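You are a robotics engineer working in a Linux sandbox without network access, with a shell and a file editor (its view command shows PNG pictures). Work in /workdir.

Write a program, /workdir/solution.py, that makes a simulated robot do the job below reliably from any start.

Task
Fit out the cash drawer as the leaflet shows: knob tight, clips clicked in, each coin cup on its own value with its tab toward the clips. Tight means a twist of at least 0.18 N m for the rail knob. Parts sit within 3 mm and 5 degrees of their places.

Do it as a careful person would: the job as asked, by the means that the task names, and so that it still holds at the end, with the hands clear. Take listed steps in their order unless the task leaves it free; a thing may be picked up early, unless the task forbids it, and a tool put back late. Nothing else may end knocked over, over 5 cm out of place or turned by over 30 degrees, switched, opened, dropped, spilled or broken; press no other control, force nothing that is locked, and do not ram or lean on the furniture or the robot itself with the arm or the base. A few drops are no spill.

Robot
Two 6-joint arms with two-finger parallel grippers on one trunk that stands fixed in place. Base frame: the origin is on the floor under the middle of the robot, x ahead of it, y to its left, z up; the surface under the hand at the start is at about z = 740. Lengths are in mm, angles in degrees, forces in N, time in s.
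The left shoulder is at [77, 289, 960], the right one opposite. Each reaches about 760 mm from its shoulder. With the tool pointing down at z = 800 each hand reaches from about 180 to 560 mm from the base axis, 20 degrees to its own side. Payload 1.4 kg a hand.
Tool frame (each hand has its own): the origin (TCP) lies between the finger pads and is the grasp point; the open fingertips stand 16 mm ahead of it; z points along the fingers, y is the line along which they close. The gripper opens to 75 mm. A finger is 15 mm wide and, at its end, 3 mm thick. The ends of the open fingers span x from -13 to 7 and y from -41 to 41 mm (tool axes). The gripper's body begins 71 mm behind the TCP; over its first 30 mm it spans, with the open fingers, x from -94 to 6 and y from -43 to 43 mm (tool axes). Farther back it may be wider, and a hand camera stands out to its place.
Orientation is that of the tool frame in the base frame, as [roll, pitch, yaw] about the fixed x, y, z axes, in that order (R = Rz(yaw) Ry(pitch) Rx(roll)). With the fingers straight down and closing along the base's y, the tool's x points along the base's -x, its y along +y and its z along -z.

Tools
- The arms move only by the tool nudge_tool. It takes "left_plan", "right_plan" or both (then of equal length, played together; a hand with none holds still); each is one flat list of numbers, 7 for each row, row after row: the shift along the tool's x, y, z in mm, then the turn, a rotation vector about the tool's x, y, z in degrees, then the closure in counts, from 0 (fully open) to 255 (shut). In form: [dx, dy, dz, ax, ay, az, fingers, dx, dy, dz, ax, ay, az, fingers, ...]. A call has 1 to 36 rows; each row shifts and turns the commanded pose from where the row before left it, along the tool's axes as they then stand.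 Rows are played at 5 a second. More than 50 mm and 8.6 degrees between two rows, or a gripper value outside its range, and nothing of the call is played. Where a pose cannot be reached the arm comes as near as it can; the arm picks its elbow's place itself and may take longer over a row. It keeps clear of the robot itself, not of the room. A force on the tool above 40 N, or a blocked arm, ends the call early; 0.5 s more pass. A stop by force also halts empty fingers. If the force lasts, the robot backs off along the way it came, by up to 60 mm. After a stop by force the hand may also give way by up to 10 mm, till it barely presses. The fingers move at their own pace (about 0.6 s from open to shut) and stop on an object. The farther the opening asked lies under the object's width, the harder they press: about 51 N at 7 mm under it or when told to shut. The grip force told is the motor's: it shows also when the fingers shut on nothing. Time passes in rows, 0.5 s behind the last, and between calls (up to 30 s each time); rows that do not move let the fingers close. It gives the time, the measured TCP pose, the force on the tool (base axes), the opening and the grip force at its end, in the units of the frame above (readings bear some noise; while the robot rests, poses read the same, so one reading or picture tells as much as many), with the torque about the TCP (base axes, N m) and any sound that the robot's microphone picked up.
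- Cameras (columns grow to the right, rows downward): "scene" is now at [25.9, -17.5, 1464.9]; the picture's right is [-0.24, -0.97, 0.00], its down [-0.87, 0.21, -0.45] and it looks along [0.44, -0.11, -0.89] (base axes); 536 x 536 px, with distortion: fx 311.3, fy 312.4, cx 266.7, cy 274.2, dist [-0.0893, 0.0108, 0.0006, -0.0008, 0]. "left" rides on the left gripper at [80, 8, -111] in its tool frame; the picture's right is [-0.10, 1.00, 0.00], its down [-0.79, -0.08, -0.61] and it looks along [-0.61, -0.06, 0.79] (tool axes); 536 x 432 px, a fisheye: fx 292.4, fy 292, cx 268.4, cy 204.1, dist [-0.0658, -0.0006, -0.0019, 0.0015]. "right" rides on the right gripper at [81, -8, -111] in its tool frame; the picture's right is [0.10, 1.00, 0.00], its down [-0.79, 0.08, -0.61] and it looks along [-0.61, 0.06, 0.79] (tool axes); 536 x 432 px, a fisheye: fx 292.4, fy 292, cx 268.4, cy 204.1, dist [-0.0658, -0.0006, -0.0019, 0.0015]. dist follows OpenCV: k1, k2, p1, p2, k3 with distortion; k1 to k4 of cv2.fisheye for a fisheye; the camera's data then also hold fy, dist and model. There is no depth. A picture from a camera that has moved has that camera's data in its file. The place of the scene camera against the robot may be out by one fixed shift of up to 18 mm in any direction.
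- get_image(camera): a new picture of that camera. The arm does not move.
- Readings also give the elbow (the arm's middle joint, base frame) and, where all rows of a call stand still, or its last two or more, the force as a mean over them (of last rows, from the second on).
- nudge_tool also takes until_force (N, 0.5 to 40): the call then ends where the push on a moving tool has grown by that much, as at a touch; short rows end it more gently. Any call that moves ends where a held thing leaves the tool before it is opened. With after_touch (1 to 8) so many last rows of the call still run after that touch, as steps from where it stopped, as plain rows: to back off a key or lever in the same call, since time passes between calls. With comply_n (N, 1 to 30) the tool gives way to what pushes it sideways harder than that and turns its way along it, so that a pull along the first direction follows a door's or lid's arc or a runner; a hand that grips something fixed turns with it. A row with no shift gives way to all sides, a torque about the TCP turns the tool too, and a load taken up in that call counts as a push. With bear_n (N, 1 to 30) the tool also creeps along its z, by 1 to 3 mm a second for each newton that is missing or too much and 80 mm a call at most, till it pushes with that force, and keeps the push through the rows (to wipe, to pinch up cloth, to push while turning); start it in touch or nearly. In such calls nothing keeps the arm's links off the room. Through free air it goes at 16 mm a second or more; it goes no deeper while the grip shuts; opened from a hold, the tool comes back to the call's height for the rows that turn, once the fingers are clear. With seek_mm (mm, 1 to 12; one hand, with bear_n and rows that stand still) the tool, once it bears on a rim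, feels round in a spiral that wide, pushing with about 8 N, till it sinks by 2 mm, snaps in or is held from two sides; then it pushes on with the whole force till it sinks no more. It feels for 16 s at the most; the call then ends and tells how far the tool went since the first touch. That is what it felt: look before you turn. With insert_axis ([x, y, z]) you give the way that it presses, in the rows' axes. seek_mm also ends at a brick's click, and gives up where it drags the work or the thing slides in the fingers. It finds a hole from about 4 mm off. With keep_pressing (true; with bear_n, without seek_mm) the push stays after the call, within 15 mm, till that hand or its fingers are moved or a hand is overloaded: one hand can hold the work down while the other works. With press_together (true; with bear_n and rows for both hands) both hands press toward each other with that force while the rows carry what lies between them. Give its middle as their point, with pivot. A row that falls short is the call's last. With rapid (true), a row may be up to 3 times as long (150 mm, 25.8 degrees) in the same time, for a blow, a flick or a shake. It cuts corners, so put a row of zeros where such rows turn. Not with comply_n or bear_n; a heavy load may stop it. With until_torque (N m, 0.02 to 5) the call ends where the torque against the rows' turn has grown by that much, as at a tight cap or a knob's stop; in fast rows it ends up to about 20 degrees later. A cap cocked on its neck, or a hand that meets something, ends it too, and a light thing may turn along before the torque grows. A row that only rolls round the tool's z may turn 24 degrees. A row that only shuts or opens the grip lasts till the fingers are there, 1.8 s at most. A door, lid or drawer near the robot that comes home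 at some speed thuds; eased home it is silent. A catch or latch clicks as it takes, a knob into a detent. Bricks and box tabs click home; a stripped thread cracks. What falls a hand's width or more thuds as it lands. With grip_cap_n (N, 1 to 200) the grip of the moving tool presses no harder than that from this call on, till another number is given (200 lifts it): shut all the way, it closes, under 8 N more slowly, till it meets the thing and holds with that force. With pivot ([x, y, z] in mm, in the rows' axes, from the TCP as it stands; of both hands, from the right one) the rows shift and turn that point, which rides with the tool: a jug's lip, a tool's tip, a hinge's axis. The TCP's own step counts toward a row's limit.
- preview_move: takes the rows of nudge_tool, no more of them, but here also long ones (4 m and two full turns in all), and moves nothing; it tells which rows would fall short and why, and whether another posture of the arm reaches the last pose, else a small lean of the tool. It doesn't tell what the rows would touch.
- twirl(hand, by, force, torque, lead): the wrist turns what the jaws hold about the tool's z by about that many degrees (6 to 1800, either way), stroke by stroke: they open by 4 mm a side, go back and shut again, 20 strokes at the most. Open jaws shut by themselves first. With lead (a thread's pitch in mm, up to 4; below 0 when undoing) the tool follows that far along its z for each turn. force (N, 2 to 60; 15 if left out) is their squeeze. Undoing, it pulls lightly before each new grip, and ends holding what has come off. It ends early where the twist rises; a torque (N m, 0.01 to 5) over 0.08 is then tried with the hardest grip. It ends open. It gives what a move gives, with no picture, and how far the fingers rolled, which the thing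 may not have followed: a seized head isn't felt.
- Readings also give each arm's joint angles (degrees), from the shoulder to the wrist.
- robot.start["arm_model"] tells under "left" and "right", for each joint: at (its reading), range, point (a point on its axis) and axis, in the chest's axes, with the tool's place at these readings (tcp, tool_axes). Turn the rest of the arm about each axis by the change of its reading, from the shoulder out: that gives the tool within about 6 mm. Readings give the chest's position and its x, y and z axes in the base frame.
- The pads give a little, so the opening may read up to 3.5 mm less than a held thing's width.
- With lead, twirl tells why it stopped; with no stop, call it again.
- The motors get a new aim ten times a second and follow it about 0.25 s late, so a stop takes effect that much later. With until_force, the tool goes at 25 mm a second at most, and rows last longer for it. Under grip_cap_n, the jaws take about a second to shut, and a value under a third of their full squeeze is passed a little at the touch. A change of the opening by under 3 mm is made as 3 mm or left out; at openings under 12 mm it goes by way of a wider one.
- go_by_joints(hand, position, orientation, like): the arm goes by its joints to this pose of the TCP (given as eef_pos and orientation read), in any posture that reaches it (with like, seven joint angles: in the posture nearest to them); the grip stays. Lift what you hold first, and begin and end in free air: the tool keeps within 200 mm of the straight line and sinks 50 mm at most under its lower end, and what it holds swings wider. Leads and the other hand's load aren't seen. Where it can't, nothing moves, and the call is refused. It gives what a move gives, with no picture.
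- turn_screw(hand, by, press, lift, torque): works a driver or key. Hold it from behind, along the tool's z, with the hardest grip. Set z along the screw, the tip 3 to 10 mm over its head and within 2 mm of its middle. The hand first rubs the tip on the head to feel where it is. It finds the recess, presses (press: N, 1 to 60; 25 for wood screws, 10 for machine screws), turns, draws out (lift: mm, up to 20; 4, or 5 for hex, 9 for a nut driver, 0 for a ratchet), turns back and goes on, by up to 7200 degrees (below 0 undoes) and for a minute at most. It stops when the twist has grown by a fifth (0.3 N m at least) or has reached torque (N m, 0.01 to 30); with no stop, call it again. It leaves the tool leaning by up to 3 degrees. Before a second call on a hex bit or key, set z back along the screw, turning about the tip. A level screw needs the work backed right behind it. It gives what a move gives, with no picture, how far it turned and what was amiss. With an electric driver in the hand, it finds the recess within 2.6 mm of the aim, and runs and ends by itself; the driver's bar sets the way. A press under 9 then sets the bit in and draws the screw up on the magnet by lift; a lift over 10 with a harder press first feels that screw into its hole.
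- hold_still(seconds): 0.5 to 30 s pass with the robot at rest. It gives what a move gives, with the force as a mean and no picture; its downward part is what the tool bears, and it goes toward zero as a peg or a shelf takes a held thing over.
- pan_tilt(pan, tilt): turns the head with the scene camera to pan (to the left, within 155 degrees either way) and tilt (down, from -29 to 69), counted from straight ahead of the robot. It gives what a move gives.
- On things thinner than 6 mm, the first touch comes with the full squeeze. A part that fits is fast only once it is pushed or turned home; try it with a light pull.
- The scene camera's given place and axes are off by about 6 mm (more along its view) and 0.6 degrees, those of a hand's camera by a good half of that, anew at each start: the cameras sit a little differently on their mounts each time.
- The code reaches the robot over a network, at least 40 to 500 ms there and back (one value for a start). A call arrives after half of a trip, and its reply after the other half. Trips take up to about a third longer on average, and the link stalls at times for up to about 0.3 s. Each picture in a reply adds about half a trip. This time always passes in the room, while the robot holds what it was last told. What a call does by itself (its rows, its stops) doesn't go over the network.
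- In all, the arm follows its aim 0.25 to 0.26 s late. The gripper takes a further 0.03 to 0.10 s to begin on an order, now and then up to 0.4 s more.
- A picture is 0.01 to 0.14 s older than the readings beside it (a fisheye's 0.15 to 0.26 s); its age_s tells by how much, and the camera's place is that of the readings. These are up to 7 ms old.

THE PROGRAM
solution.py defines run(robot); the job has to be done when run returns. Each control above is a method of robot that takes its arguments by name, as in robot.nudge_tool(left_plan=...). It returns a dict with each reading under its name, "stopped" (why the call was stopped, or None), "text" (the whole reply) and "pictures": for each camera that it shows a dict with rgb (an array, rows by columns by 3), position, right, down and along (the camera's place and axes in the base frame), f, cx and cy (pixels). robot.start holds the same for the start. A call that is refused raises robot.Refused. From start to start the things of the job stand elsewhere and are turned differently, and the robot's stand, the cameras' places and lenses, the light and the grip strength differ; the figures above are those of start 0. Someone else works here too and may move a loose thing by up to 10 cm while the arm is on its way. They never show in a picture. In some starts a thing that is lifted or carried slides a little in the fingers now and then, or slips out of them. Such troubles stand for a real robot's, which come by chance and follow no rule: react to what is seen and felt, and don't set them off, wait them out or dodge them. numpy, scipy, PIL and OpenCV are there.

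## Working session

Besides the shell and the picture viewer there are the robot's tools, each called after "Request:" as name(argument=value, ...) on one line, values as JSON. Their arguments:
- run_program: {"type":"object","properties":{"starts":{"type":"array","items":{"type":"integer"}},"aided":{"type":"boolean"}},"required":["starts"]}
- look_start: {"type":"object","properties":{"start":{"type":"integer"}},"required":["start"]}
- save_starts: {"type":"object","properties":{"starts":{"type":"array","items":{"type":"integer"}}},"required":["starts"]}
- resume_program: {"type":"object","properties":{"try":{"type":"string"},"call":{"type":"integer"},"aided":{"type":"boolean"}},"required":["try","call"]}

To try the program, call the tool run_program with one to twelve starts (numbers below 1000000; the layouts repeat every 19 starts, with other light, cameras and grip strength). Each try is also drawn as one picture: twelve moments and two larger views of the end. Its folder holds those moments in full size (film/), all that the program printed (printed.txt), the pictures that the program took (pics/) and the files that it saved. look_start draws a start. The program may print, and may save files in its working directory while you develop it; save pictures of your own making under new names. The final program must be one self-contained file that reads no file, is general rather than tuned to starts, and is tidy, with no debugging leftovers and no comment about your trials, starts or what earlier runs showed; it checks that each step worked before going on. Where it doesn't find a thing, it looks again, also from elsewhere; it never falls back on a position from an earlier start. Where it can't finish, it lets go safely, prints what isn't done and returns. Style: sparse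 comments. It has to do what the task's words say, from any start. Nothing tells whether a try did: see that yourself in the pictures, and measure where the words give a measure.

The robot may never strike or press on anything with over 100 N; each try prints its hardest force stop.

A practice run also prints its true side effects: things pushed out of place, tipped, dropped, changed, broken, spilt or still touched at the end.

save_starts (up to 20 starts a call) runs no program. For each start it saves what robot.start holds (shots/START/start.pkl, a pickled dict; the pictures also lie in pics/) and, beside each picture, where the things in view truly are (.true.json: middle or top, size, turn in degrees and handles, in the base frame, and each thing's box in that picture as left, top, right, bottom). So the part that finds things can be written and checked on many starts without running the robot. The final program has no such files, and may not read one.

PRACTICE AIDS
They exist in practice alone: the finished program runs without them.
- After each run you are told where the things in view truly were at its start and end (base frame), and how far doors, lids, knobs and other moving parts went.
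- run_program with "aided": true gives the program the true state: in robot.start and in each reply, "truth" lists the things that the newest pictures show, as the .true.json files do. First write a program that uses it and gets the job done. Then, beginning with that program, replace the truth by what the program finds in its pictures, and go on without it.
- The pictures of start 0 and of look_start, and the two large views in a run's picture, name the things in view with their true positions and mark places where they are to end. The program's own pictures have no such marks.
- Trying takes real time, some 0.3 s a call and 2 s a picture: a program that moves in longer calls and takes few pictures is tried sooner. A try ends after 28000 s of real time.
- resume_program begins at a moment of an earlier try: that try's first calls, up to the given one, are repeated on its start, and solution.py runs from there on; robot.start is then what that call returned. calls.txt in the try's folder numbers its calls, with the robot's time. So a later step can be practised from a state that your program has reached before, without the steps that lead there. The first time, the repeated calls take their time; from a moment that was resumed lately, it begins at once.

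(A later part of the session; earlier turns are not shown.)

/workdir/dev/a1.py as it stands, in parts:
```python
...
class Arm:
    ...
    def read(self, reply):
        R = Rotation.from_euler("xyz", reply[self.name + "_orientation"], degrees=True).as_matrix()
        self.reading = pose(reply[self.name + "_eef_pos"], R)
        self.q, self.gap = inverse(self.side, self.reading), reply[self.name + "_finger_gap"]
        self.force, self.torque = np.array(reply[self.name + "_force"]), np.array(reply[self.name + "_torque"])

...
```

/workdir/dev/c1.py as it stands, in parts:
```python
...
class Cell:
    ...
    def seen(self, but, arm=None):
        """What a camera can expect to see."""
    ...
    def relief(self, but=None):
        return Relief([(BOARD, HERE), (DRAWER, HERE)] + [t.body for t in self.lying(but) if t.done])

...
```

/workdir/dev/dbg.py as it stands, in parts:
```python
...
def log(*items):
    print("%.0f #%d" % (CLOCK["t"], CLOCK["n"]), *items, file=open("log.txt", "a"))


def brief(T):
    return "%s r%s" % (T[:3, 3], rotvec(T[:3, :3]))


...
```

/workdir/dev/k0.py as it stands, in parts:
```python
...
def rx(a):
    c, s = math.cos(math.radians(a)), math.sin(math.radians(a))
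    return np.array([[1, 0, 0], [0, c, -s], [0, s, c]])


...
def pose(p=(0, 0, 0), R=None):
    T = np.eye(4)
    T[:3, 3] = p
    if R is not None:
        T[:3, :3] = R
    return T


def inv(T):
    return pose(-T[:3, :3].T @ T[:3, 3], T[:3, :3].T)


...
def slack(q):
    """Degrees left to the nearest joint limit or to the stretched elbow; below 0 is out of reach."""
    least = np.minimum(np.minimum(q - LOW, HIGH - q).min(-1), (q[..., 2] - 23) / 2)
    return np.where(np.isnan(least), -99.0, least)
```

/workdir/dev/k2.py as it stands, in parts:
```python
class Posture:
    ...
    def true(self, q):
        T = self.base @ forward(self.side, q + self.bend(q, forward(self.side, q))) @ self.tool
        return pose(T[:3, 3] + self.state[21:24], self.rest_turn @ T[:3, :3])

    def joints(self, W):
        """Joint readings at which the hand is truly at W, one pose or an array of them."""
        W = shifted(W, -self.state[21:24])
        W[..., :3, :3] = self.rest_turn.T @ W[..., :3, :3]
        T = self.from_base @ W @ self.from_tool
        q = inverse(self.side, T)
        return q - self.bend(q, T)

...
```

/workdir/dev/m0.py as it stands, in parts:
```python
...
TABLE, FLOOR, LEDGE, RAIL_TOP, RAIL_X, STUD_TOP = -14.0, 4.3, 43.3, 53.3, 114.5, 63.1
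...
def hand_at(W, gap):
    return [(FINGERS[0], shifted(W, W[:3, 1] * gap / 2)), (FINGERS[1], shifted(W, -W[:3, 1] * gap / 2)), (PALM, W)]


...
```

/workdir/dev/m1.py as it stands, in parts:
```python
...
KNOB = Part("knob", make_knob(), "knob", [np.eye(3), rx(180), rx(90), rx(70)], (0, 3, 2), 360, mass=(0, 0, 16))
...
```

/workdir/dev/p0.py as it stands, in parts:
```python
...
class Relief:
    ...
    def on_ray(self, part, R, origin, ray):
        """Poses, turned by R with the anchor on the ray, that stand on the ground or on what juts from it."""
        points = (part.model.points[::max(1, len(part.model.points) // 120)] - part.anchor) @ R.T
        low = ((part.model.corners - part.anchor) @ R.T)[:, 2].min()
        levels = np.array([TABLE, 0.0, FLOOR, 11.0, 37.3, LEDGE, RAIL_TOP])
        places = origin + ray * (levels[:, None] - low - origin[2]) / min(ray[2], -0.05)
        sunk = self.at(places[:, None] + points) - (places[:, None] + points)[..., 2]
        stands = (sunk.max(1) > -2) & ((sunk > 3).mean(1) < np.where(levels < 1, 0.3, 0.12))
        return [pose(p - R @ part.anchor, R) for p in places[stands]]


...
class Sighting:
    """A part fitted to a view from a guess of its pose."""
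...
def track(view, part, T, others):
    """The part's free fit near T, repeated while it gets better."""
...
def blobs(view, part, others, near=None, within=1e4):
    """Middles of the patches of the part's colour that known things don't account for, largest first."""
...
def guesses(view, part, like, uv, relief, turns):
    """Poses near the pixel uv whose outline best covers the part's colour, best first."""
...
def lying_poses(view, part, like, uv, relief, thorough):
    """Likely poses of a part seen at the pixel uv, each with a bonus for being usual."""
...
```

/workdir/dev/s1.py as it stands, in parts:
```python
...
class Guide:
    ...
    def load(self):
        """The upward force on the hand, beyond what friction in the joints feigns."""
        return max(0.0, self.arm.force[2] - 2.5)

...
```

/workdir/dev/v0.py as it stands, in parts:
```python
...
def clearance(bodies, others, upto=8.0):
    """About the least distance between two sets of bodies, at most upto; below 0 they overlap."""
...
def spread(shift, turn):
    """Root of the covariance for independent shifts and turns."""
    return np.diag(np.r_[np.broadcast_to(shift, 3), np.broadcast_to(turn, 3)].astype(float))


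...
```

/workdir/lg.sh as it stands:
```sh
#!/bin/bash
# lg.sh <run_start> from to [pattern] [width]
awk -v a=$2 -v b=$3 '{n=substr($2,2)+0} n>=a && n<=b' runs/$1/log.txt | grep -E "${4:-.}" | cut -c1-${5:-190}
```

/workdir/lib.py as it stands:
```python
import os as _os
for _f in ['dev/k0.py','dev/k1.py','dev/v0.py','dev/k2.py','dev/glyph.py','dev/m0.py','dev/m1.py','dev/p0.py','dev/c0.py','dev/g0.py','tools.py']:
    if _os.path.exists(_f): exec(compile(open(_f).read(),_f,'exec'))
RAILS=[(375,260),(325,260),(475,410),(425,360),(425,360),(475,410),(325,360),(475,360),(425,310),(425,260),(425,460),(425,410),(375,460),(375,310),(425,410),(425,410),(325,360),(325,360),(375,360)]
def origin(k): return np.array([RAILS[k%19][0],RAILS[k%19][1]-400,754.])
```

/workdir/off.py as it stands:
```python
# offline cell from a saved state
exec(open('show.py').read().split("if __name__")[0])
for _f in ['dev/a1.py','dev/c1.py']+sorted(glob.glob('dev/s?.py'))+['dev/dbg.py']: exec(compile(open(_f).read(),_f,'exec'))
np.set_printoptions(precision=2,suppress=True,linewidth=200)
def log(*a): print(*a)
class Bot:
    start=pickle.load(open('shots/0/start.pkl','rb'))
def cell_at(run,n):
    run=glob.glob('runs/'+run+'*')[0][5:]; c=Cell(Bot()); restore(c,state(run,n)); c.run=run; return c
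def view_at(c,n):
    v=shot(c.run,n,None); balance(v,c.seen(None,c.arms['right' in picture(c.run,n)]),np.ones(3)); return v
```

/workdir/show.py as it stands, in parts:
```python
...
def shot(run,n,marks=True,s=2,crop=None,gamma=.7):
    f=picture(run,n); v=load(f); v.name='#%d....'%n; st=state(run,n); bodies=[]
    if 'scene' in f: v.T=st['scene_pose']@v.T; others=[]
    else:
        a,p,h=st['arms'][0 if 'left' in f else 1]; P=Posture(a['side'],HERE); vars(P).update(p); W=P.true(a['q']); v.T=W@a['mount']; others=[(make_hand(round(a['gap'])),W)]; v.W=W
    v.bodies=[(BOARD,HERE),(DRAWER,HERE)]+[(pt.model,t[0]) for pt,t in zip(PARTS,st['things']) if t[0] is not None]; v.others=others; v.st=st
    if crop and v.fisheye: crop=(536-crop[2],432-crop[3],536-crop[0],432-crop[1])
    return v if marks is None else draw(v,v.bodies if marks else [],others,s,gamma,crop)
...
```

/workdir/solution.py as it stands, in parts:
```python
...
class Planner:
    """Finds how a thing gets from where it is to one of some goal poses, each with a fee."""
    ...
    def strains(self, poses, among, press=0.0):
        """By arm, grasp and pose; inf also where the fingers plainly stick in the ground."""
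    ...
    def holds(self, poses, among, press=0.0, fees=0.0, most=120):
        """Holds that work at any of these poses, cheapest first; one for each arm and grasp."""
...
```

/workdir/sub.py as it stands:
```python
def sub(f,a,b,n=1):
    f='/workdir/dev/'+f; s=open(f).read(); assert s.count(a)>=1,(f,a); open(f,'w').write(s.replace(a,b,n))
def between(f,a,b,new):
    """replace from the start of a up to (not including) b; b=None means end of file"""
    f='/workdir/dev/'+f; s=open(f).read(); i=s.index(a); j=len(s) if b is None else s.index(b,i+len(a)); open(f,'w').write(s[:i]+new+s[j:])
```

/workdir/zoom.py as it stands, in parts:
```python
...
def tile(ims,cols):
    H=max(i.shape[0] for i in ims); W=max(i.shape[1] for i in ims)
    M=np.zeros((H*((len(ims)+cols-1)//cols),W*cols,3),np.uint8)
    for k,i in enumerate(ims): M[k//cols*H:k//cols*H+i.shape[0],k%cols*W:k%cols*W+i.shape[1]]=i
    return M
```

```bash
cd /workdir && ./lg.sh 026_start12 0 225 "knob|closed|take|approach" 260 | head -60
```

```text
24 #15 detect knob <0.69 sup0.51 n28 col0.84 bl0.13 sh0.62 [205.5 135.2  -6.8] r[ 12.5  85.6 124.1]>
87 #34 track knob <0.48 sup0.23 n58 col0.80 bl0.12 sh1.00 [208.8 133.5  -6.6] r[ 12.9  85.1 123.7]>
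87 #34 detect knob <0.48 sup0.23 n58 col0.80 bl0.12 sh1.00 [208.8 133.5  -6.6] r[ 12.9  85.1 123.7]> <0.71 sup0.66 n58 col0.91 bl0.11 sh1.00 [216.7 146.6 -20.7] r[-0.4 -1.8  0.7]>
92 #36 take 0.7292473806246341 0.277969537013128 2
95 #37 approach 13 [-0.4  0.8 -0.4 -0.1 -0.2  0.3]
96 #38 approach 0 [ 0.5  0.2  0.1 -0.1  0.1 -0. ]
98 #39 closed 3.0 3.9
134 #59 take 1.0964429332878018 0.544963165775089 2
136 #60 approach 13 [-0.3 -1.   0.1 -0.3  0.  -0.3]
138 #61 approach 0 [ 0.   0.2  0.4 -0.1  0.  -0. ]
139 #62 closed 3.0 3.9
173 #81 take 0.5430156539016358 0.136850135581171 2
175 #82 approach 13 [-0.9  0.7 -0.1  0.1  0.1 -0.1]
176 #83 approach 0 [ 0.6  0.5 -0.1  0.1  0.1 -0.2]
178 #84 closed 3.0 3.9
213 #103 take 0.4787667681696099 0.49356745507279154 2
215 #104 approach 13 [-0.6 -0.6 -1.  -0.4  0.3 -0.2]
217 #105 approach 0 [ 0.1 -0.4  0.2 -0.1 -0.3 -0.1]
218 #106 closed 27.7 27.8
242 #120 PLAN knob <left c0.12 tilt17 tip[ 1.5 -0.4 13.7] y[ 0.3  1.  -0. ] gap42> -> <left c0.09 tilt15 tip[ 1.5 -0.4 13.7] y[0.3 1.  0. ] gap42> goal[114.5   0.   53.3] r[  0.   0. -15.]
247 #122 track knob <0.62 sup0.65 n67 col0.79 bl0.12 sh0.96 [216.7 146.3 -23.3] r[ 0.1 -1.3  0.8]>
247 #122 detect knob <0.62 sup0.65 n67 col0.79 bl0.12 sh0.96 [216.7 146.3 -23.3] r[ 0.1 -1.3  0.8]> <0.72 sup0.52 n86 col0.90 bl0.14 sh1.00 [230.7 140.8  -1.3] r[ 50.5 -86.7 -77.7]>
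247 #122 take 15.118976925795138 105.1258644482884 -12.929471969604492
247 #122 PLAN knob <left c1.19 tilt38 tip[-0.   2.4 17.7] y[ 1. -0.  0.] gap42> -> <left c1.81 tilt52 tip[-0.   2.4 17.7] y[1. 0. 0.] gap42> goal[114.5   0.   53.3] r[  0.   0. -45.]
250 #124 track knob <0.57 sup0.40 n82 col0.75 bl0.13 sh1.00 [230.2 141.3  -1. ] r[-72.  -60.2  48.1]>
250 #124 detect knob <0.57 sup0.40 n82 col0.75 bl0.13 sh1.00 [230.2 141.3  -1. ] r[-72.  -60.2  48.1]> <0.64 sup0.65 n65 col0.80 bl0.09 sh0.87 [217.  145.7 -25.1] r[-0.3 -0.   1. ]>
250 #124 take 24.113605357743783 90.04357976652466 -1.1626384258270264
250 #124 PLAN knob <left c0.65 tilt15 tip[ 0.2 -0.7 16.6] y[1.  0.3 0. ] gap42> -> <left c0.09 tilt15 tip[ 0.2 -0.8 16.6] y[1.  0.3 0. ] gap42> goal[114.5   0.   53.3] r[ 0.  0. 45.]
255 #126 track knob <0.63 sup0.67 n74 col0.80 bl0.12 sh0.96 [217.5 145.8 -25.1] r[-0.4 -0.4 69.5]>
255 #126 detect knob <0.63 sup0.67 n74 col0.80 bl0.12 sh0.96 [217.5 145.8 -25.1] r[-0.4 -0.4 69.5]> <0.70 sup0.49 n80 col0.89 bl0.14 sh1.00 [231.4 143.7  -1.4] r[ 71.9 -71.9 -82.4]>
255 #126 take 18.28612617848053 90.39415731877254 -12.88430404663086
255 #126 PLAN knob <left c1.61 tilt40 tip[-0.6  2.3 17.7] y[ 1.   0.3 -0. ] gap42> -> <left c1.81 tilt53 tip[-0.6  2.3 17.7] y[1.  0.3 0. ] gap42> goal[114.5   0.   53.3] r[  0.   0. -60.]
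259 #128 track knob <0.43 sup0.38 n83 col0.71 bl0.15 sh1.00 [229.9 147.4   0.4] r[-71.3 -64.1  64.7]>
259 #128 detect knob <0.43 sup0.38 n83 col0.71 bl0.15 sh1.00 [229.9 147.4   0.4] r[-71.3 -64.1  64.7]> <0.64 sup0.67 n65 col0.79 bl0.09 sh0.86 [216.7 145.7 -25.2] r[-0.3  0.3 -1. ]>
259 #128 take 23.528055079098188 90.17300365294842 -12.002368927001953
259 #128 PLAN knob <left c0.67 tilt15 tip[-0.  -0.8 16.6] y[ 1. -0.  0.] gap42> -> <left c0.09 tilt15 tip[ 0.  -0.8 16.6] y[ 1. -0.  0.] gap42> goal[114.5   0.   53.3] r[ 0.  0. 60.]
264 #130 track knob <0.61 sup0.65 n68 col0.79 bl0.13 sh0.97 [217.9 145.3 -25.8] r[-0.6 -0.2 81.4]>
264 #130 detect knob <0.61 sup0.65 n68 col0.79 bl0.13 sh0.97 [217.9 145.3 -25.8] r[-0.6 -0.2 81.4]> <0.68 sup0.48 n80 col0.89 bl0.14 sh1.00 [231.2 142.6  -1.4] r[ 70.4 -74.3 -84.6]>
264 #130 take 18.20043813960907 90.17677577644234 -12.979410171508789
264 #130 PLAN knob <left c2.36 tilt37 tip[-0.   2.4 17.7] y[ 1.  0. -0.] gap42> -> <left c1.81 tilt52 tip[-0.   2.4 17.7] y[1. 0. 0.] gap42> goal[114.5   0.   53.3] r[  0.   0. -45.]
268 #132 track knob <0.57 sup0.42 n84 col0.73 bl0.13 sh1.00 [230.4 142.7  -1.1] r[-81.  -53.7  65.6]>
268 #132 detect knob <0.57 sup0.42 n84 col0.73 bl0.13 sh1.00 [230.4 142.7  -1.1] r[-81.  -53.7  65.6]> <0.63 sup0.66 n64 col0.78 bl0.11 sh0.87 [216.5 146.2 -24.9] r[0.4 0.  0.4]>
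268 #132 take 23.59913396147788 90.00152538003783 -1.2057409286499023
268 #132 PLAN knob <left c0.61 tilt15 tip[ 0.  -0.8 16.6] y[ 1.  0. -0.] gap42> -> <left c0.09 tilt15 tip[ 0.  -0.8 16.6] y[ 1. -0.  0.] gap42> goal[114.5   0.   53.3] r[ 0.  0. 60.]
272 #134 track knob <0.61 sup0.65 n74 col0.79 bl0.12 sh0.97 [217.7 145.4 -25.4] r[-0.1 -0.7 78.3]>
272 #134 detect knob <0.61 sup0.65 n74 col0.79 bl0.12 sh0.97 [217.7 145.4 -25.4] r[-0.1 -0.7 78.3]> <0.69 sup0.48 n80 col0.89 bl0.14 sh1.00 [231.  141.6  -1.4] r[ 68.9 -76.8 -86.7]>
272 #134 take 18.03813724391902 90.13111692844582 -12.556873321533203
272 #134 PLAN knob <left c1.07 tilt37 tip[-0.   2.4 17.7] y[ 1. -0.  0.] gap42> -> <left c1.81 tilt52 tip[-0.   2.4 17.7] y[1. 0. 0.] gap42> goal[114.5   0.   53.3] r[  0.   0. -45.]
275 #136 track knob <0.58 sup0.41 n88 col0.75 bl0.12 sh1.00 [230.4 142.2  -1.1] r[-70.7 -62.1  50.2]>
275 #136 detect knob <0.58 sup0.41 n88 col0.75 bl0.12 sh1.00 [230.4 142.2  -1.1] r[-70.7 -62.1  50.2]> <0.63 sup0.65 n58 col0.80 bl0.09 sh0.87 [216.7 146.4 -25. ] r[0.5 0.1 0.5]>
275 #136 take 23.6543154738598 90.17676897609454 -1.2620604038238525
275 #136 PLAN knob <left c0.65 tilt15 tip[ 0.  -0.8 16.6] y[ 1. -0. -0.] gap42> -> <left c0.09 tilt15 tip[ 0.  -0.8 16.6] y[ 1. -0.  0.] gap42> goal[114.5   0.   53.3] r[ 0.  0. 60.]
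279 #138 track knob <0.62 sup0.66 n74 col0.79 bl0.12 sh0.96 [217.6 145.6 -25.1] r[ 0.  -0.8 75.3]>
279 #138 detect knob <0.62 sup0.66 n74 col0.79 bl0.12 sh0.96 [217.6 145.6 -25.1] r[ 0.  -0.8 75.3]> <0.72 sup0.52 n86 col0.89 bl0.14 sh1.00 [230.7 140.4  -1.4] r[ 50.3 -86.8 -77.9]>
279 #138 take 18.002409366366887 90.39566521725926 -12.554691314697266
279 #138 PLAN knob <left c0.42 tilt30 tip[ 0.   5.2 16.5] y[ 1. -0. -0.] gap42> -> <left c3.24 tilt60 tip[-0.   5.2 16.5] y[1. 0. 0.] gap35> STOP[-135. -244.    0.] r[  -0.   -0. -100.]
285 #140 track knob <0.59 sup0.36 n86 col0.84 bl0.12 sh1.00 [230.3 141.7  -1. ] r[-71.9 -59.9  47.9]>
285 #140 detect knob <0.59 sup0.36 n86 col0.84 bl0.12 sh1.00 [230.3 141.7  -1. ] r[-71.9 -59.9  47.9]> <0.67 sup0.70 n71 col0.79 bl0.09 sh0.90 [216.6 146.3 -25.1] r[-0.1  0.8 -0.3]>
285 #140 take 19.857533002473563 90.69572197270102 -7.2418060302734375
285 #140 PLAN knob <left c0.67 tilt22 tip[ 0.3 -1.1 16.7] y[ 1.   0.3 -0. ] gap42> -> <left c0.20 tilt23 tip[ 0.3 -1.1 16.7] y[1.  0.3 0. ] gap42> goal[114.5   0.   53.3] r[ 0.  0. 45.]
```

```bash
cd /workdir && python - <<'E'
import sys
__name__='x'
exec(open('show.py').read())
ims=[shot('026_start12',n,m,3,(170,160,370,330)) for n in (34,122,124) for m in (0,1)]
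cv2.imwrite('v/a.png',tile(ims,2))
E
grep -i knob runs/026_start12/*.txt | grep -v log.txt | head; python - <<'E'
import json,glob
for f in glob.glob('/workdir/shots/12/pics/*.true.json')+glob.glob('/workdir/shots/12/*.true.json'):
    for t in json.load(open(f)) if isinstance(json.load(open(f)),list) else json.load(open(f)).get('things',[]):
        if 'knob' in t['name']: print(f,t)
E
```

```text
runs/026_start12/printed.txt:Not done: knob, clip, clip, clip, clip, white cup, grey cup, red cup, blue cup, orange cup, green cup, yellow cup, purple cup
/workdir/shots/12/pics/000_scene.true.json {'name': 'rail knob', 'centre': [593.0, 205.0, 753.0], 'size': [26.0, 26.0, 26.0], 'yaw': -42.0, 'tilt': 180, 'foot_top_z': [740.0, 766.0], 'box': [205, 252, 214, 260]}
/workdir/shots/12/pics/000_right.true.json {'name': 'rail knob', 'centre': [593.0, 205.0, 753.0], 'size': [26.0, 26.0, 26.0], 'yaw': -42.0, 'tilt': 180, 'foot_top_z': [740.0, 766.0], 'box': [477, 277, 490, 293]}
/workdir/shots/12/pics/000_left.true.json {'name': 'rail knob', 'centre': [593.0, 205.0, 753.0], 'size': [26.0, 26.0, 26.0], 'yaw': -42.0, 'tilt': 180, 'foot_top_z': [740.0, 766.0], 'box': [233, 238, 249, 257]}
```

View /workdir/v/a.png

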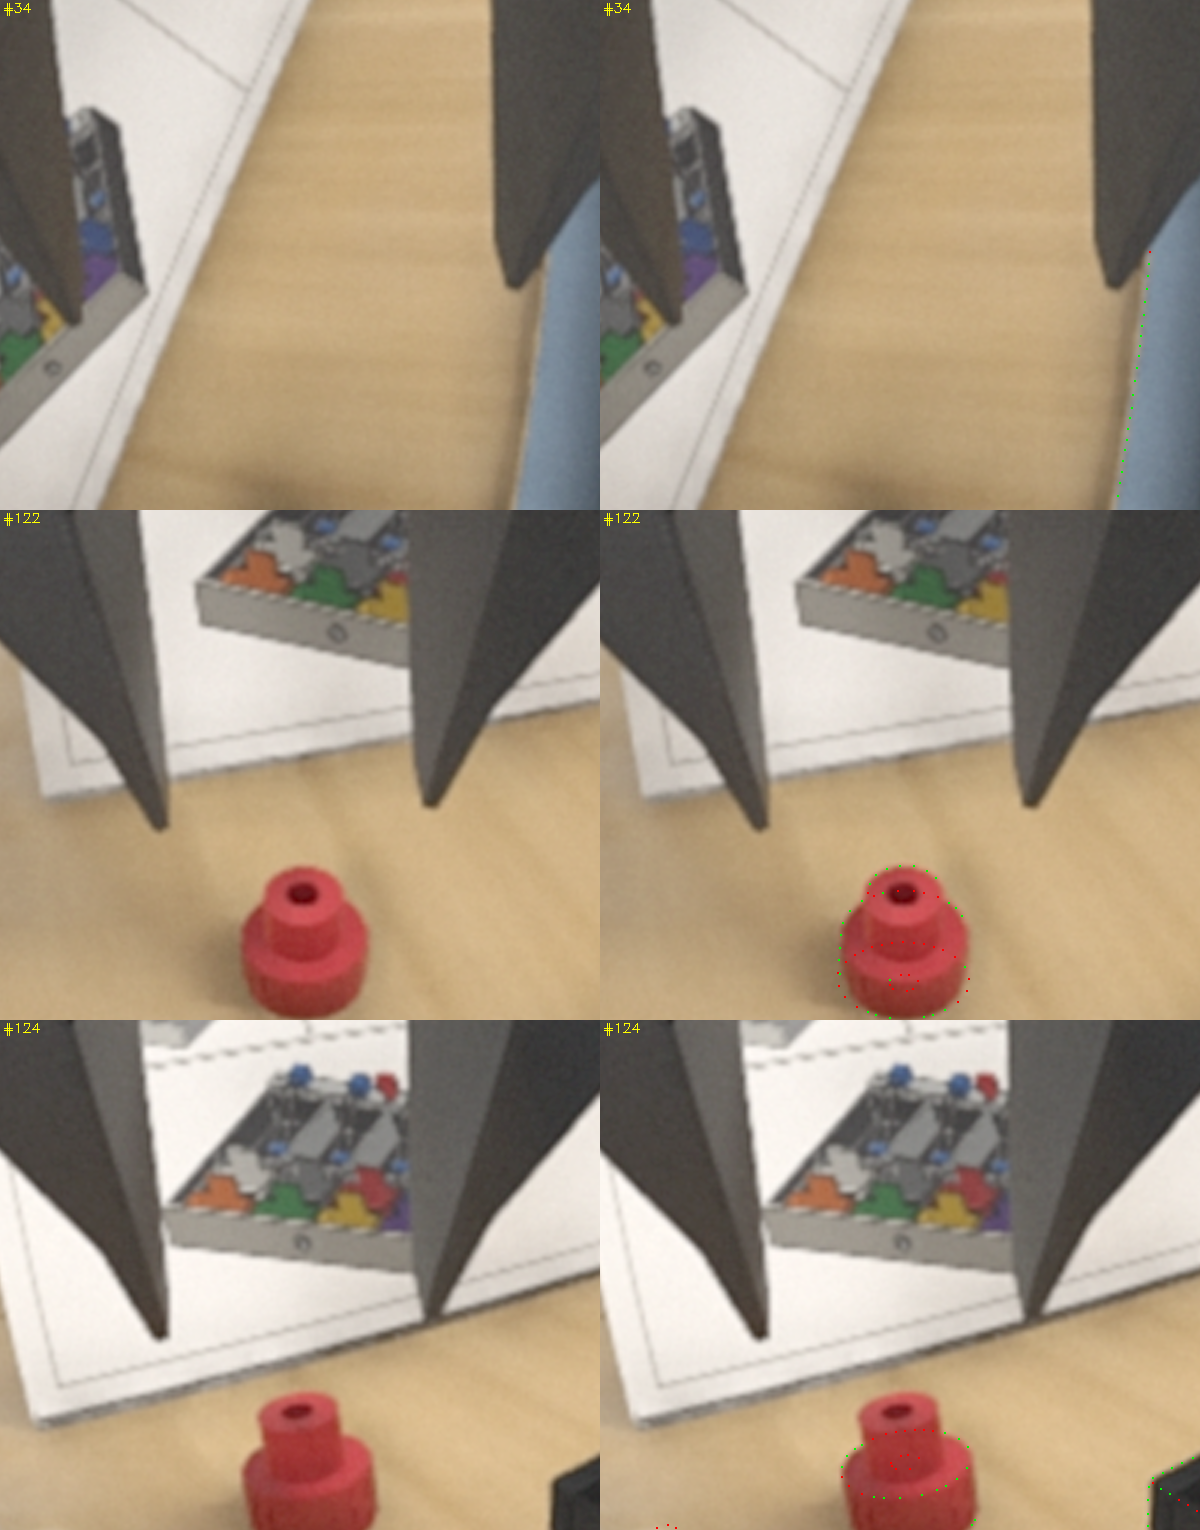

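```bash
cd /workdir && cat > t1.py <<'E'
exec(open('off.py').read())
for n in (34,122,124,128):
    c=cell_at('026_start12',n); v=view_at(c,n); arm=c.arms[0]; k=c.knob
    others=c.seen(k,arm); relief=c.relief(k)
    T=pose((218,145,11.8),rx(180))
    print(n,'true',Sighting(v,KNOB,T,others,spread((2.5,2.5,3),(3.5,3.5,5))), track(v,KNOB,T,others))
    like,spots=blobs(v,KNOB,others,np.array([218,145,0]),160)
    for uv in spots:
        for T,b in lying_poses(v,KNOB,like,uv,relief,False): print('  ',brief(T),Sighting(v,KNOB,T,others,spread((2.5,2.5,3),(3.5,3.5,5))))
        print([(g[0],brief(g[1])) for g in guesses(v,KNOB,like,uv,relief,[rx(180)])])
E
python t1.py
```

```text
34 true <0.91 sup0.76 n81 col0.94 bl0.14 sh1.00 [217.48 146.37  12.94] r[179.66   0.08   0.76]> <0.91 sup0.76 n78 col0.94 bl0.14 sh1.00 [217.7  146.28  12.42] r[179.63   0.19   0.57]>
   [214.3  147.34 -14.  ] r[0. 0. 0.] <0.82 sup0.64 n58 col0.90 bl0.11 sh1.00 [216.06 146.87 -19.18] r[-0.33 -1.53  0.54]>
   [231.12 138.36  -0.89] r[ 52.38 -90.73 -90.73] <0.56 sup0.33 n60 col0.81 bl0.12 sh1.00 [230.21 139.2   -0.86] r[ 51.19 -87.44 -92.28]>
   [230.93 154.82  -0.89] r[ 80.93 -46.72 -46.72] <0.47 sup0.20 n54 col0.79 bl0.11 sh1.00 [230.75 153.86  -0.95] r[ 79.28 -47.6  -48.69]>
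   [203.29 146.83  -5.89] r[54.34 54.34 77.6 ] <0.50 sup0.32 n45 col0.74 bl0.13 sh1.00 [203.93 146.17  -5.6 ] r[52.35 55.72 79.98]>
   [233.15 146.6   -5.89] r[ 54.34 -54.34 -77.6 ] <0.64 sup0.45 n67 col0.83 bl0.13 sh1.00 [232.9  145.89  -7.6 ] r[ 51.01 -54.04 -79.81]>
[]
122 true <1.00 sup0.87 n100 col0.94 bl0.12 sh1.00 [217.84 145.77  12.17] r[179.49   3.5    0.71]> <1.01 sup0.87 n95 col0.94 bl0.13 sh1.00 [217.97 145.72  12.  ] r[179.74   0.09   0.77]>
   [212.04 147.62 -14.  ] r[0. 0. 0.] <0.75 sup0.62 n66 col0.79 bl0.12 sh0.96 [215.56 146.54 -21.92] r[-0.15 -0.76 -0.76]>
   [230.51 138.32  -0.89] r[ 52.38 -90.73 -90.73] <0.72 sup0.50 n69 col0.93 bl0.14 sh1.00 [233.   139.53  -4.19] r[ 56.13 -84.5  -85.63]>
   [232.49 146.36  -0.89] r[ 69.28 -69.28 -69.28] <0.71 sup0.50 n75 col0.91 bl0.14 sh1.00 [232.88 141.83  -3.64] r[ 60.38 -77.48 -80.86]>
   [230.03 137.83  -5.89] r[  41.38  -71.68 -102.37] <0.66 sup0.52 n66 col0.80 bl0.16 sh1.00 [231.27 139.36 -11.51] r[  40.96  -62.63 -100.95]>
   [232.43 146.78  -5.89] r[ 54.34 -54.34 -77.6 ] <0.64 sup0.49 n71 col0.80 bl0.16 sh1.00 [233.77 143.28 -11.24] r[ 47.99 -59.73 -84.65]>
[]
124 true <0.98 sup0.83 n102 col0.94 bl0.12 sh1.00 [218.57 145.36  11.74] r[179.7    0.53   0.13]> <0.98 sup0.83 n102 col0.94 bl0.12 sh1.00 [218.54 145.37  11.76] r[179.71   0.15   0.11]>
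   [210.36 148.74 -14.  ] r[0. 0. 0.] <0.65 sup0.51 n59 col0.72 bl0.11 sh0.91 [213.31 148.41 -21.88] r[ 0.98 -0.81  0.86]>
   [230.65 137.29  -0.89] r[ 52.38 -90.73 -90.73] <0.62 sup0.45 n74 col0.75 bl0.11 sh0.99 [231.93 138.58  -1.99] r[ 57.65 -92.24 -83.83]>
   [200.85 154.82  -0.89] r[80.93 46.72 46.72] <0.59 sup0.40 n105 col0.81 bl0.14 sh1.00 [198.46 153.54  -0.03] r[77.67 50.28 51.79]>
   [227.39 138.73  -5.89] r[  41.38  -71.68 -102.37] <0.61 sup0.45 n68 col0.74 bl0.13 sh1.00 [228.34 138.4   -8.9 ] r[  41.4   -69.72 -101.31]>
   [230.34 148.41  -5.89] r[ 54.34 -54.34 -77.6 ] <0.53 sup0.36 n73 col0.72 bl0.13 sh1.00 [229.89 147.48  -8.02] r[ 50.84 -56.54 -82.07]>
[]
128 true <0.98 sup0.83 n86 col0.95 bl0.12 sh1.00 [219.07 144.92  11.34] r[-179.98   -0.74   -0.48]> <0.98 sup0.84 n87 col0.94 bl0.12 sh1.00 [218.87 145.    11.46] r[180.     0.22   0.31]>
   [211.68 147.75 -14.  ] r[0. 0. 0.] <0.68 sup0.54 n66 col0.72 bl0.10 sh0.90 [213.42 146.68 -21.94] r[-1.4  -1.53 -1.03]>
   [230.63 137.24  -0.89] r[ 52.38 -90.73 -90.73] <0.58 sup0.43 n66 col0.73 bl0.13 sh0.99 [232.61 138.79  -4.26] r[ 56.46 -86.63 -85.69]>
   [199.52 154.83  -0.89] r[80.93 46.72 46.72] <0.55 sup0.34 n106 col0.82 bl0.14 sh1.00 [198.44 153.47  -0.6 ] r[77.74 49.6  51.69]>
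   [227.22 138.76  -5.89] r[  41.38  -71.68 -102.37] <0.60 sup0.46 n66 col0.73 bl0.14 sh1.00 [228.36 138.68  -8.63] r[  42.99  -70.05 -100.72]>
   [205.99 135.27  -5.89] r[ 23.62  88.17 125.92] <0.43 sup0.30 n55 col0.55 bl0.09 sh1.00 [206.84 137.39  -7.34] r[ 22.23  87.84 127.63]>
[]
```

```bash
cd /workdir && python - <<'E'
from sub import *
sub('p0.py','''        points = (part.model.points[::max(1, len(part.model.points) // 120)] - part.anchor) @ R.T
        low = ((part.model.corners - part.anchor) @ R.T)[:, 2].min()
''','''        points = (part.model.points - part.anchor) @ R.T
        points = points[np.argsort(points[:, 2])][::max(1, len(points) // 120)]
        low = points[0, 2]
''')
E
python t1.py | grep -E "true|\[\(" | cut -c1-200; ./lg.sh 026_start7 200 376 "PLAN|TROUB|=====" 250; python - <<'E'
exec(open('/workdir/off.py').read())
c=cell_at('026_start7',372)
print(inv(c.trunk[1])[:3,3])
for t in c.things: print(t.name,brief(t.T),t.sure,t.done)
E
```

```text
34 true <0.91 sup0.76 n81 col0.94 bl0.14 sh1.00 [217.48 146.37  12.94] r[179.66   0.08   0.76]> <0.91 sup0.76 n78 col0.94 bl0.14 sh1.00 [217.7  146.28  12.42] r[179.63   0.19   0.57]>
[(767.2814331054688, '[219.2  145.71  11.8 ] r[180.   0.   0.]')]
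122 true <1.00 sup0.87 n100 col0.94 bl0.12 sh1.00 [217.84 145.77  12.17] r[179.49   3.5    0.71]> <1.01 sup0.87 n95 col0.94 bl0.13 sh1.00 [217.97 145.72  12.  ] r[179.74   0.09   0.77]>
[(843.2817993164062, '[218.6  145.42  11.8 ] r[180.   0.   0.]')]
124 true <0.98 sup0.83 n102 col0.94 bl0.12 sh1.00 [218.57 145.36  11.74] r[179.7    0.53   0.13]> <0.98 sup0.83 n102 col0.94 bl0.12 sh1.00 [218.54 145.37  11.76] r[179.71   0.15   0.11]>
[(657.98974609375, '[218.7  145.56  11.8 ] r[180.   0.   0.]')]
128 true <0.98 sup0.83 n86 col0.95 bl0.12 sh1.00 [219.07 144.92  11.34] r[-179.98   -0.74   -0.48]> <0.98 sup0.84 n87 col0.94 bl0.12 sh1.00 [218.87 145.    11.46] r[180.     0.22   0.31]>
[(632.0902709960938, '[218.57 145.26  11.8 ] r[180.   0.   0.]')]
371 #203 ===== fit_rail
371 #203 PLAN knob <left c0.79 tilt45 tip[ 4.2 -0.  15.3] y[0. 1. 0.] gap42> -> <left c0.80 tilt45 tip[ 4.2 -0.  15.3] y[0. 1. 0.] gap42> goal[114.5   0.   53.3] r[  0.   0. -30.]
599 #306 ===== fit_knob
599 #306 PLAN clip <left c1.85 tilt55 tip[0.8 0.  8.4] y[0. 1. 0.] gap33> -> <left c3.04 tilt53 tip[0.8 0.  8.4] y[0. 1. 0.] gap26> goal[114.5 -37.5  53.3] r[0. 0. 0.]
634 #331 PLAN clip <left c1.25 tilt40 tip[0.6 0.  8.2] y[0. 1. 0.] gap33> -> <left c4.20 tilt38 tip[0.6 0.  8.2] y[0. 1. 0.] gap26> goal[114.5  37.5  53.3] r[0. 0. 0.]
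662 #352 PLAN clip <left c0.83 tilt32 tip[ 1.7 -0.   6. ] y[ 0.  1. -0.] gap33> -> <left c5.11 tilt30 tip[1.8 0.  6. ] y[0. 1. 0.] gap33> goal[114.5 112.5  53.3] r[0. 0. 0.]
689 #372 PLAN clip None
699 #374 PLAN clip None
712 #376 PLAN clip None
[475.   -34.14 754.  ]
divider [ 39.6 -75.    4.3] r[0. 0. 0.] True True
divider [39.6  0.   4.3] r[0. 0. 0.] True True
divider [39.6 75.   4.3] r[0. 0. 0.] True True
rail [114.5   0.   43.3] r[  0.   0. -90.] True True
knob [114.35  -0.16  53.27] r[0. 0. 0.] True True
clip [114.5 -37.5  53.3] r[0. 0. 0.] True True
clip [114.5  37.5  53.3] r[0. 0. 0.] True True
clip [114.5 112.5  53.3] r[0. 0. 0.] True True
clip [135.33 343.67  47.93] r[-0.17 -2.42 -0.5 ] False False
white cup [  40.22 -339.37    0.12] r[ 0.55 -0.6   0.38] True False
grey cup [ -34.98 -263.05   -0.06] r[ 0.12  0.28 85.93] True False
red cup [ -38.08 -439.96   -3.77] r[  6.4  -19.17 140.17] True False
blue cup [-120.1  -235.3     0.31] r[-0.43  0.34  0.22] True False
orange cup [ -80.98 -342.09   -0.07] r[ -0.26   0.36 -71.3 ] True False
green cup [ 116.81 -267.18   -0.38] r[-0.48 -1.05 15.98] True False
yellow cup [ 137.58 -363.64   -0.35] r[ 0.54  0.05 87.9 ] True False
purple cup [  40.23 -235.34   -0.12] r[-0.46 -0.49 -0.3 ] True False
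```

```bash
cd /workdir && cat tp3.py; cat > t2.py <<'E'
exec(open('/workdir/off.py').read())
c=cell_at('026_start7',372)
clip=c.clips[3]
for yy in (-112.5,):
  P=Planner(c,clip,[pose((RAIL_X,yy,RAIL_TOP))])
  takes=P.holds([clip.T],P.exact); puts=P.holds(P.goals,P.firm,P.press,0,60)
  print(len(takes),len(puts))
  for h in takes[:5]+puts[:8]: print(h)
  cs=P.strains(P.goals,P.firm,P.press)
  print(np.isfinite(cs).sum((1,2)))
  for a,g,k in zip(*np.nonzero(np.isfinite(cs))):
    W=P.goals[0]@P.G[P.firm[g]]; print(a, 'tilt %.0f'%np.degrees(np.arccos(-W[2,2])), W[:3,1], cs[a,g,k], slack(c.arms[a].posture.joints(W)), clearance(hand_at(W,17),P.others,5), clearance(hand_at(W,26),P.others,5))
E
python t2.py
```

```text
__name__='x'
exec(open('tp2.py').read())
def show(leg):
    if not leg: return 'NONE !!!!!!'
    s=desc(leg.take)+(' ROUGH' if leg.take.index>=len(P.exact) else '')+' -> '+desc(leg.put)
    return s+(' PASS' if leg.meeting is not None else '')+(' y%.0f'%leg.put.T[1,3] if leg.final else ' STOP %s up%s'%(leg.put.T[:2,3].round(0),leg.put.T[2,:3].round(1)))
for k in map(int,sys.argv[1:]):
    c=survey(k); print('== layout',k,inv(c.trunk[1])[:2,3].round(0)); jobs=goals_of(c)
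    jobs[5:9]=sorted(jobs[5:9],key=lambda j:(any(difference(CLIP,j[0].T,h)[0]<3 for h in HOMES[CLIP]),j[0].T[1,3]))
    if k==4: c.cups['red'].T=c.cups['red'].T@pose((0,0,30),rx(180)); c.cups['red'].T[2,3]=0
    for t,goals,press in jobs:
        fees=0
        if t.part is CLIP:
            goals=[g for g in goals if not any(u.done and abs(u.T[1,3]-g[1,3])<5 for u in c.clips)]; fees=np.array([g[1,3]/50+2.25 for g in goals])
        for n in range(3):
            t0=time.time(); P=Planner(c,t,goals,fees); leg=P.plan()
            if n or not leg or not leg.final or leg.meeting is not None or t.part is RAIL and k in (2,5,7): print('  ',t.name,t.centre.round(0),'%.1fs'%(time.time()-t0),show(leg))
            if not leg: t.T=goals[-1]; break
            t.T=leg.put.T
            if leg.final: break
        t.done=True
23 18
<left c0.62 tilt25 tip[2.3  0.   3.46] y[0. 1. 0.] gap33>
<left c0.62 tilt25 tip[ 1.34 -0.    5.77] y[0. 1. 0.] gap33>
<left c0.76 tilt32 tip[ 3.  -0.   3.8] y[0. 1. 0.] gap33>
<left c0.84 tilt25 tip[ 0.38 -0.    8.08] y[0. 1. 0.] gap33>
<left c0.90 tilt32 tip[ 1.75 -0.    5.97] y[0. 1. 0.] gap33>
<right c0.84 tilt30 tip[3.  0.  3.8] y[0. 1. 0.] gap33>
<right c0.88 tilt30 tip[1.75 0.   5.97] y[0. 1. 0.] gap33>
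<right c1.00 tilt30 tip[0.5  0.   8.13] y[0. 1. 0.] gap33>
<right c1.05 tilt38 tip[3.65 0.   4.24] y[0. 1. 0.] gap33>
<right c1.11 tilt38 tip[2.13 0.   6.22] y[0. 1. 0.] gap33>
<right c1.19 tilt38 tip[0.61 0.   8.21] y[0. 1. 0.] gap33>
<right c1.26 tilt22 tip[2.3  0.   3.46] y[0. 1. 0.] gap33>
<right c1.27 tilt22 tip[1.34 0.   5.77] y[0. 1. 0.] gap33>
[ 0 18]
1 tilt 60 [0. 1. 0.] 1.4358346785288079 41.985663089277345 1.6265716552734375 1.6265716552734375
1 tilt 60 [0. 1. 0.] 1.4360122933532407 42.28418419832213 2.8765716552734375 2.8765716552734375
1 tilt 60 [0. 1. 0.] 1.436191710631618 42.58020310513124 4.1265716552734375 4.1265716552734375
1 tilt 53 [0. 1. 0.] 1.1119656577286658 38.15721324957199 1.3409967422485352 1.3409967422485352
1 tilt 53 [0. 1. 0.] 1.1121443418250254 38.43056997882737 2.862900733947754 2.862900733947754
1 tilt 53 [0. 1. 0.] 1.1123245946662756 38.70103093913014 4.384803771972656 4.384803771972656
1 tilt 45 [0. 1. 0.] 0.8307181894562785 33.409799300706595 1.1864700317382812 1.1864700317382812
1 tilt 45 [0. 1. 0.] 0.8308847361651731 33.655234247548584 2.9542369842529297 2.9542369842529297
1 tilt 45 [0. 1. 0.] 0.8310525113916485 33.89737725699014 4.722003936767578 4.722003936767578
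1 tilt 38 [0. 1. 0.] 0.5921626892472642 27.60515452374846 1.165635108947754 1.165635108947754
1 tilt 38 [0. 1. 0.] 0.5923075346677946 27.821962490955933 3.1490182876586914 3.1490182876586914
1 tilt 38 [0. 1. 0.] 0.592453246866696 28.0350085017932 5 5
1 tilt 30 [0. 1. 0.] 0.39640158449189866 20.27334564139068 1.2788476943969727 1.2788476943969727
1 tilt 30 [0. 1. 0.] 0.3965187103553406 20.46366487331083 3.443911552429199 3.443911552429199
1 tilt 30 [0. 1. 0.] 0.39663637873987423 20.649403128542723 5 5
1 tilt 22 [0. 1. 0.] 0.8468587286078613 9.488147848635847 1.5241718292236328 1.5241718292236328
1 tilt 22 [0. 1. 0.] 0.8256164128118103 9.674609901944741 3.8338699340820312 3.8338699340820312
1 tilt 22 [0. 1. 0.] 0.8054988083073243 9.853174948147796 5 5
```

```bash
cd /workdir && cat tp2.py | head -50; timeout 500 python tp3.py 7 12
```

```text
import sys
exec(open('off.py').read())
def last(run): return max(int(f.split('/')[-1][:-4]) for f in glob.glob(f'runs/{run}/state/*.pkl'))
def survey(k):
    run=('024_start%d' if k in (4,9,10,12,15,16,17,18) else '023_start%d')%k
    return cell_at(run,last(run)) if 0 else cell_from(run)
def cell_from(run):
    c=Cell(Bot()); restore(c,state(run,last(run))); c.run=run; return c
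def desc(h):
    W=h.W; z=W[:3,2]; g=inv(h.T)@W
    return f"{h.arm.name[0]} c{h.cost:.1f} t{np.degrees(np.arccos(-z[2])):.0f} at{apply(g,(0,0,16)).round(0)} g{h.gap:.0f}"
def goals_of(c):
    out=[(t,[pose((39.6,y,FLOOR),rz(a)) for a in (0,180)],8) for t,y in zip(c.dividers,(-75,0,75))]
    out+=[(c.rail,[pose((RAIL_X,0,LEDGE),rz(a)) for a in (-90,90)],8),(c.knob,[pose((RAIL_X,0,RAIL_TOP),rz(a)) for a in range(0,360,15)],8)]
    out+=[(t,[pose((RAIL_X,y,RAIL_TOP)) for y in COLUMNS],25) for t in c.clips]
    for x,paints in CUP_ROWS: out+=[(c.cups[p],[pose((x,y,FLOOR))],5) for p,y in list(zip(paints,COLUMNS))[::-1]]
    return out
if __name__=='__main__':
  for k in map(int,sys.argv[1:]):
    c=survey(k); print('== layout',k,inv(c.trunk[1])[:2,3].round(0))
    for t,goals,press in goals_of(c):
        if t.part is CLIP:
            P=Planner(c.arms,t,c.standing(t)); s=''
            for g in goals:
                r=P.carry(t.T,[g],press); s+=' %s'%(r and '%s%.1f'%(r[0].arm.name[0],r[0].cost+r[1].cost))
            print('  clip',t.centre.round(0),s); continue
        t0=time.time(); r=Planner(c.arms,t,c.standing(t)).carry(t.T,goals,press)
        if not r or r[0].cost+r[1].cost>2.5 or time.time()-t0>3: print('  ',t.name,t.centre.round(0),t.T[2,:3].round(1),'%.1fs'%(time.time()-t0),r and (desc(r[0]),desc(r[1])))
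        t.T=goals[0]; t.done=True
== layout 7 [475. -34.]
   rail [ -0. 400.  13.] 2.5s l c0.6 t38 at[ 2. -0.  2.] g44 -> r c6.1 t38 at[46. -0.  6.] g45 PASS y0
   clip [100. 344.  32.] 4.8s NONE !!!!!!
   yellow cup [ 138. -364.   25.] 1.6s r c0.4 t30 at[21. -4. 36.] g20 -> r c0.6 t30 at[21. -4. 36.] g20 STOP [  -9. -262.] up[0. 0. 1.]
   yellow cup [  -9. -262.   26.] 0.2s r c0.3 t0 at[21. -0. 35.] g20 -> r c0.2 t0 at[21. -0. 35.] g20 y-38
== layout 12 [379.  47.]
```

```bash
cd /workdir && cat > t2.py <<'E'
exec(open('/workdir/off.py').read())
c=cell_at('026_start7',372)
clip=c.clips[3]
P=Planner(c,clip,[pose((RAIL_X,-112.5,RAIL_TOP))])
takes=P.holds([clip.T],P.exact); puts=P.holds(P.goals,P.firm,P.press,0,60)
for h in takes[5:]: print(h)
cs=P.strains([clip.T],P.exact)
import collections
C=collections.Counter()
for a,g,k in zip(*np.nonzero(np.isfinite(cs))):
    W=clip.T@P.G[g]; w=P.width[g]
    C[a,w,round(P.base[g],1),clearance(hand_at(W,w+1.6),[clip.body],1)>=.1,clearance(hand_at(W,w),P.others,1)>=.6]+=1
for k in sorted(C): print(k,C[k])
E
python t2.py; grep -h -E "press" runs/026_start7/log.txt | head -20; ./lg.sh 026_start7 306 330 "go" 200
```

```text
<left c1.00 tilt40 tip[ 3.65 -0.    4.24] y[0. 1. 0.] gap33>
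<left c1.01 tilt32 tip[0.5  0.   8.13] y[0. 1. 0.] gap33>
<left c1.11 tilt40 tip[ 2.13 -0.    6.22] y[0. 1. 0.] gap33>
<left c1.23 tilt40 tip[ 0.61 -0.    8.21] y[0. 1. 0.] gap33>
<left c1.24 tilt47 tip[4.24 0.   4.76] y[0. 1. 0.] gap33>
<left c1.36 tilt47 tip[ 2.47 -0.    6.53] y[0. 1. 0.] gap33>
<left c1.50 tilt55 tip[ 4.76 -0.    5.35] y[0. 1. 0.] gap33>
<left c1.57 tilt47 tip[ 0.71 -0.    8.29] y[0. 1. 0.] gap33>
<left c1.72 tilt55 tip[ 2.78 -0.    6.87] y[0. 1. 0.] gap33>
<left c1.81 tilt55 tip[ 0.79 -0.    8.39] y[0. 1. 0.] gap33>
<left c2.15 tilt10 tip[-77.91  -0.   -42.97] y[0. 1. 0.] gap37>
<left c2.15 tilt2 tip[-78.3  -0.  -43. ] y[0. 1. 0.] gap37>
<left c2.15 tilt10 tip[-78.23   0.   -40.5 ] y[0. 1. 0.] gap37>
<left c2.17 tilt2 tip[-78.3  -0.  -40.5] y[0. 1. 0.] gap37>
<left c2.31 tilt17 tip[-78.17  -0.   -40.48] y[0. 1. 0.] gap37>
<left c2.50 tilt25 tip[-78.11  -0.   -40.46] y[0. 1. 0.] gap37>
<left c2.74 tilt32 tip[-78.05  -0.   -40.43] y[0. 1. 0.] gap37>
<left c3.01 tilt40 tip[-78.   -0.  -40.4] y[0. 1. 0.] gap37>
(np.int64(0), np.float64(9.9), np.float64(1.3), False, False) 2
(np.int64(0), np.float64(9.9), np.float64(1.3), False, True) 10
(np.int64(0), np.float64(9.9), np.float64(1.6), False, False) 2
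(np.int64(0), np.float64(9.9), np.float64(1.6), False, True) 37
(np.int64(0), np.float64(16.9), np.float64(0.0), True, True) 5
(np.int64(0), np.float64(16.9), np.float64(0.3), True, True) 5
(np.int64(0), np.float64(16.9), np.float64(0.6), True, True) 5
(np.int64(0), np.float64(20.8), np.float64(1.6), True, False) 1
(np.int64(0), np.float64(20.8), np.float64(1.6), True, True) 2
(np.int64(0), np.float64(20.8), np.float64(1.9), True, False) 2
(np.int64(0), np.float64(20.8), np.float64(1.9), True, True) 6
625 #322 press 3.0 F [-1.3 -2.3  8.3] sunk 1.5533836875624871 gap 17.1
626 #323 press 7.5 F [-6.7  1.8 10.7] sunk 2.9356572912486882 gap 17.1
627 #324 press 12.0 F [-8.   1.6 14. ] sunk 4.020756855686713 gap 17.1
628 #325 press 16.5 F [-16.1   6.4  17.9] sunk 5.179575894475931 gap 17.1
629 #326 press 21.0 F [-11.6  -0.5  21.1] sunk 6.022561722226712 gap 17.1
630 #327 press 25.5 F [-21.5   9.5  24.7] sunk 8.004223712597422 gap 17.4
653 #344 press 3.0 F [ 2.9 -4.  10.4] sunk 1.7745727011706407 gap 17.1
654 #345 press 5.5 F [-6.4  0.3 10.2] sunk 2.0661486309308543 gap 17.1
655 #346 press 10.0 F [-1.7 -2.  15.6] sunk 3.043960336640282 gap 17.1
656 #347 press 14.5 F [-7.7  1.5 19.7] sunk 4.341416784473651 gap 17.1
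657 #348 press 19.0 F [-8.1  0.7 23.8] sunk 6.027932899039342 gap 17.1
682 #366 press 3.0 F [ 5.  -2.6  7.6] sunk 2.9795609616266745 gap 17.1
683 #367 press 7.5 F [ 1.6 -2.2 12.7] sunk 4.262270412738758 gap 17.1
684 #368 press 12.0 F [-1.8 -1.  15.5] sunk 5.846729234798445 gap 17.1
599 #306 PLAN clip <left c1.85 tilt55 tip[0.8 0.  8.4] y[0. 1. 0.] gap33> -> <left c3.04 tilt53 tip[0.8 0.  8.4] y[0. 1. 0.] gap26> goal[114.5 -37.5  53.3] r[0. 0. 0.]
618 #316 go 19.5 [0. 0. 0.] is [-2.1  2.5 21. ] F [-5.4  5.4  0.8] M [ 0.6  0.6 -0.9] gap 17.1
619 #318 go 12.5 [0. 0. 0.] is [ 0.1  0.6 11.9] F [-7.1  7.7  1.6] M [ 0.3  0.7 -0.9] gap 17.1
621 #319 go 2.3 [0. 0. 0.] is [1.7 1.6 5.8] F [ 0.6 -1.8  4.5] M [ 0.4  0.7 -0.6] gap 17.1
623 #320 go 2.3 [-1.  -0.9  0. ] is [1.3 1.5 5.5] F [-2.2  1.1  3.6] M [ 0.1  0.9 -0.5] gap 17.1
624 #321 go 1.3 [-1.  -0.9  0. ] is [1.  1.3 1.3] F [-0.3  0.3  2. ] M [ 0.1 -0.7  0.3] gap 17.1
```

```bash
cd /workdir && cat > st.py <<'E'
import re,glob,sys,collections
import numpy as np
def ops(run):
    for f in sorted(glob.glob(f'runs/{run}_start*/log.txt'),key=lambda f:int(f.split('start')[1].split('/')[0])):
        cur=None
        for l in open(f):
            if ' PLAN ' in l:
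                if cur: yield cur
                cur=dict(start=f.split('start')[1].split('/')[0],n=l.split()[1],name=l.split('PLAN ')[1].split(' <')[0].strip(),plan=l,go=[],trouble=None,lines=[])
            elif cur:
                cur['lines'].append(l)
                if ' go ' in l:
                    v=[np.array(x.split(),float) for x in re.findall(r'\[([^\]]*)\]',l)]
                    cur['go'].append((float(l.split()[3]),*v))
                if 'TROUBLE' in l: cur['trouble']=l.split('TROUBLE ')[1].strip()
        if cur: yield cur
if __name__=='__main__':
    by=collections.defaultdict(list)
    for o in ops(sys.argv[1]):
        if o['go'] and 'STOP' not in o['plan']: by[o['name'].split()[-1],o['start']].append(str(len(o['go']))+'!'*bool(o['trouble']))
    for k in sorted(by,key=lambda k:(k[0],int(k[1]))): print(k[0],k[1],' '.join(by[k]),end=' | ' if 1 else '\n')
E
python st.py 026
```

```text
Traceback (most recent call last):
  File "/workdir/st.py", line 19, in <module>
    for o in ops(sys.argv[1]):
             ~~~^^^^^^^^^^^^^
  File "/workdir/st.py", line 14, in ops
    cur['go'].append((float(l.split()[3]),*v))
                      ~~~~~^^^^^^^^^^^^^^
ValueError: could not convert string to float: 'grey'
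```

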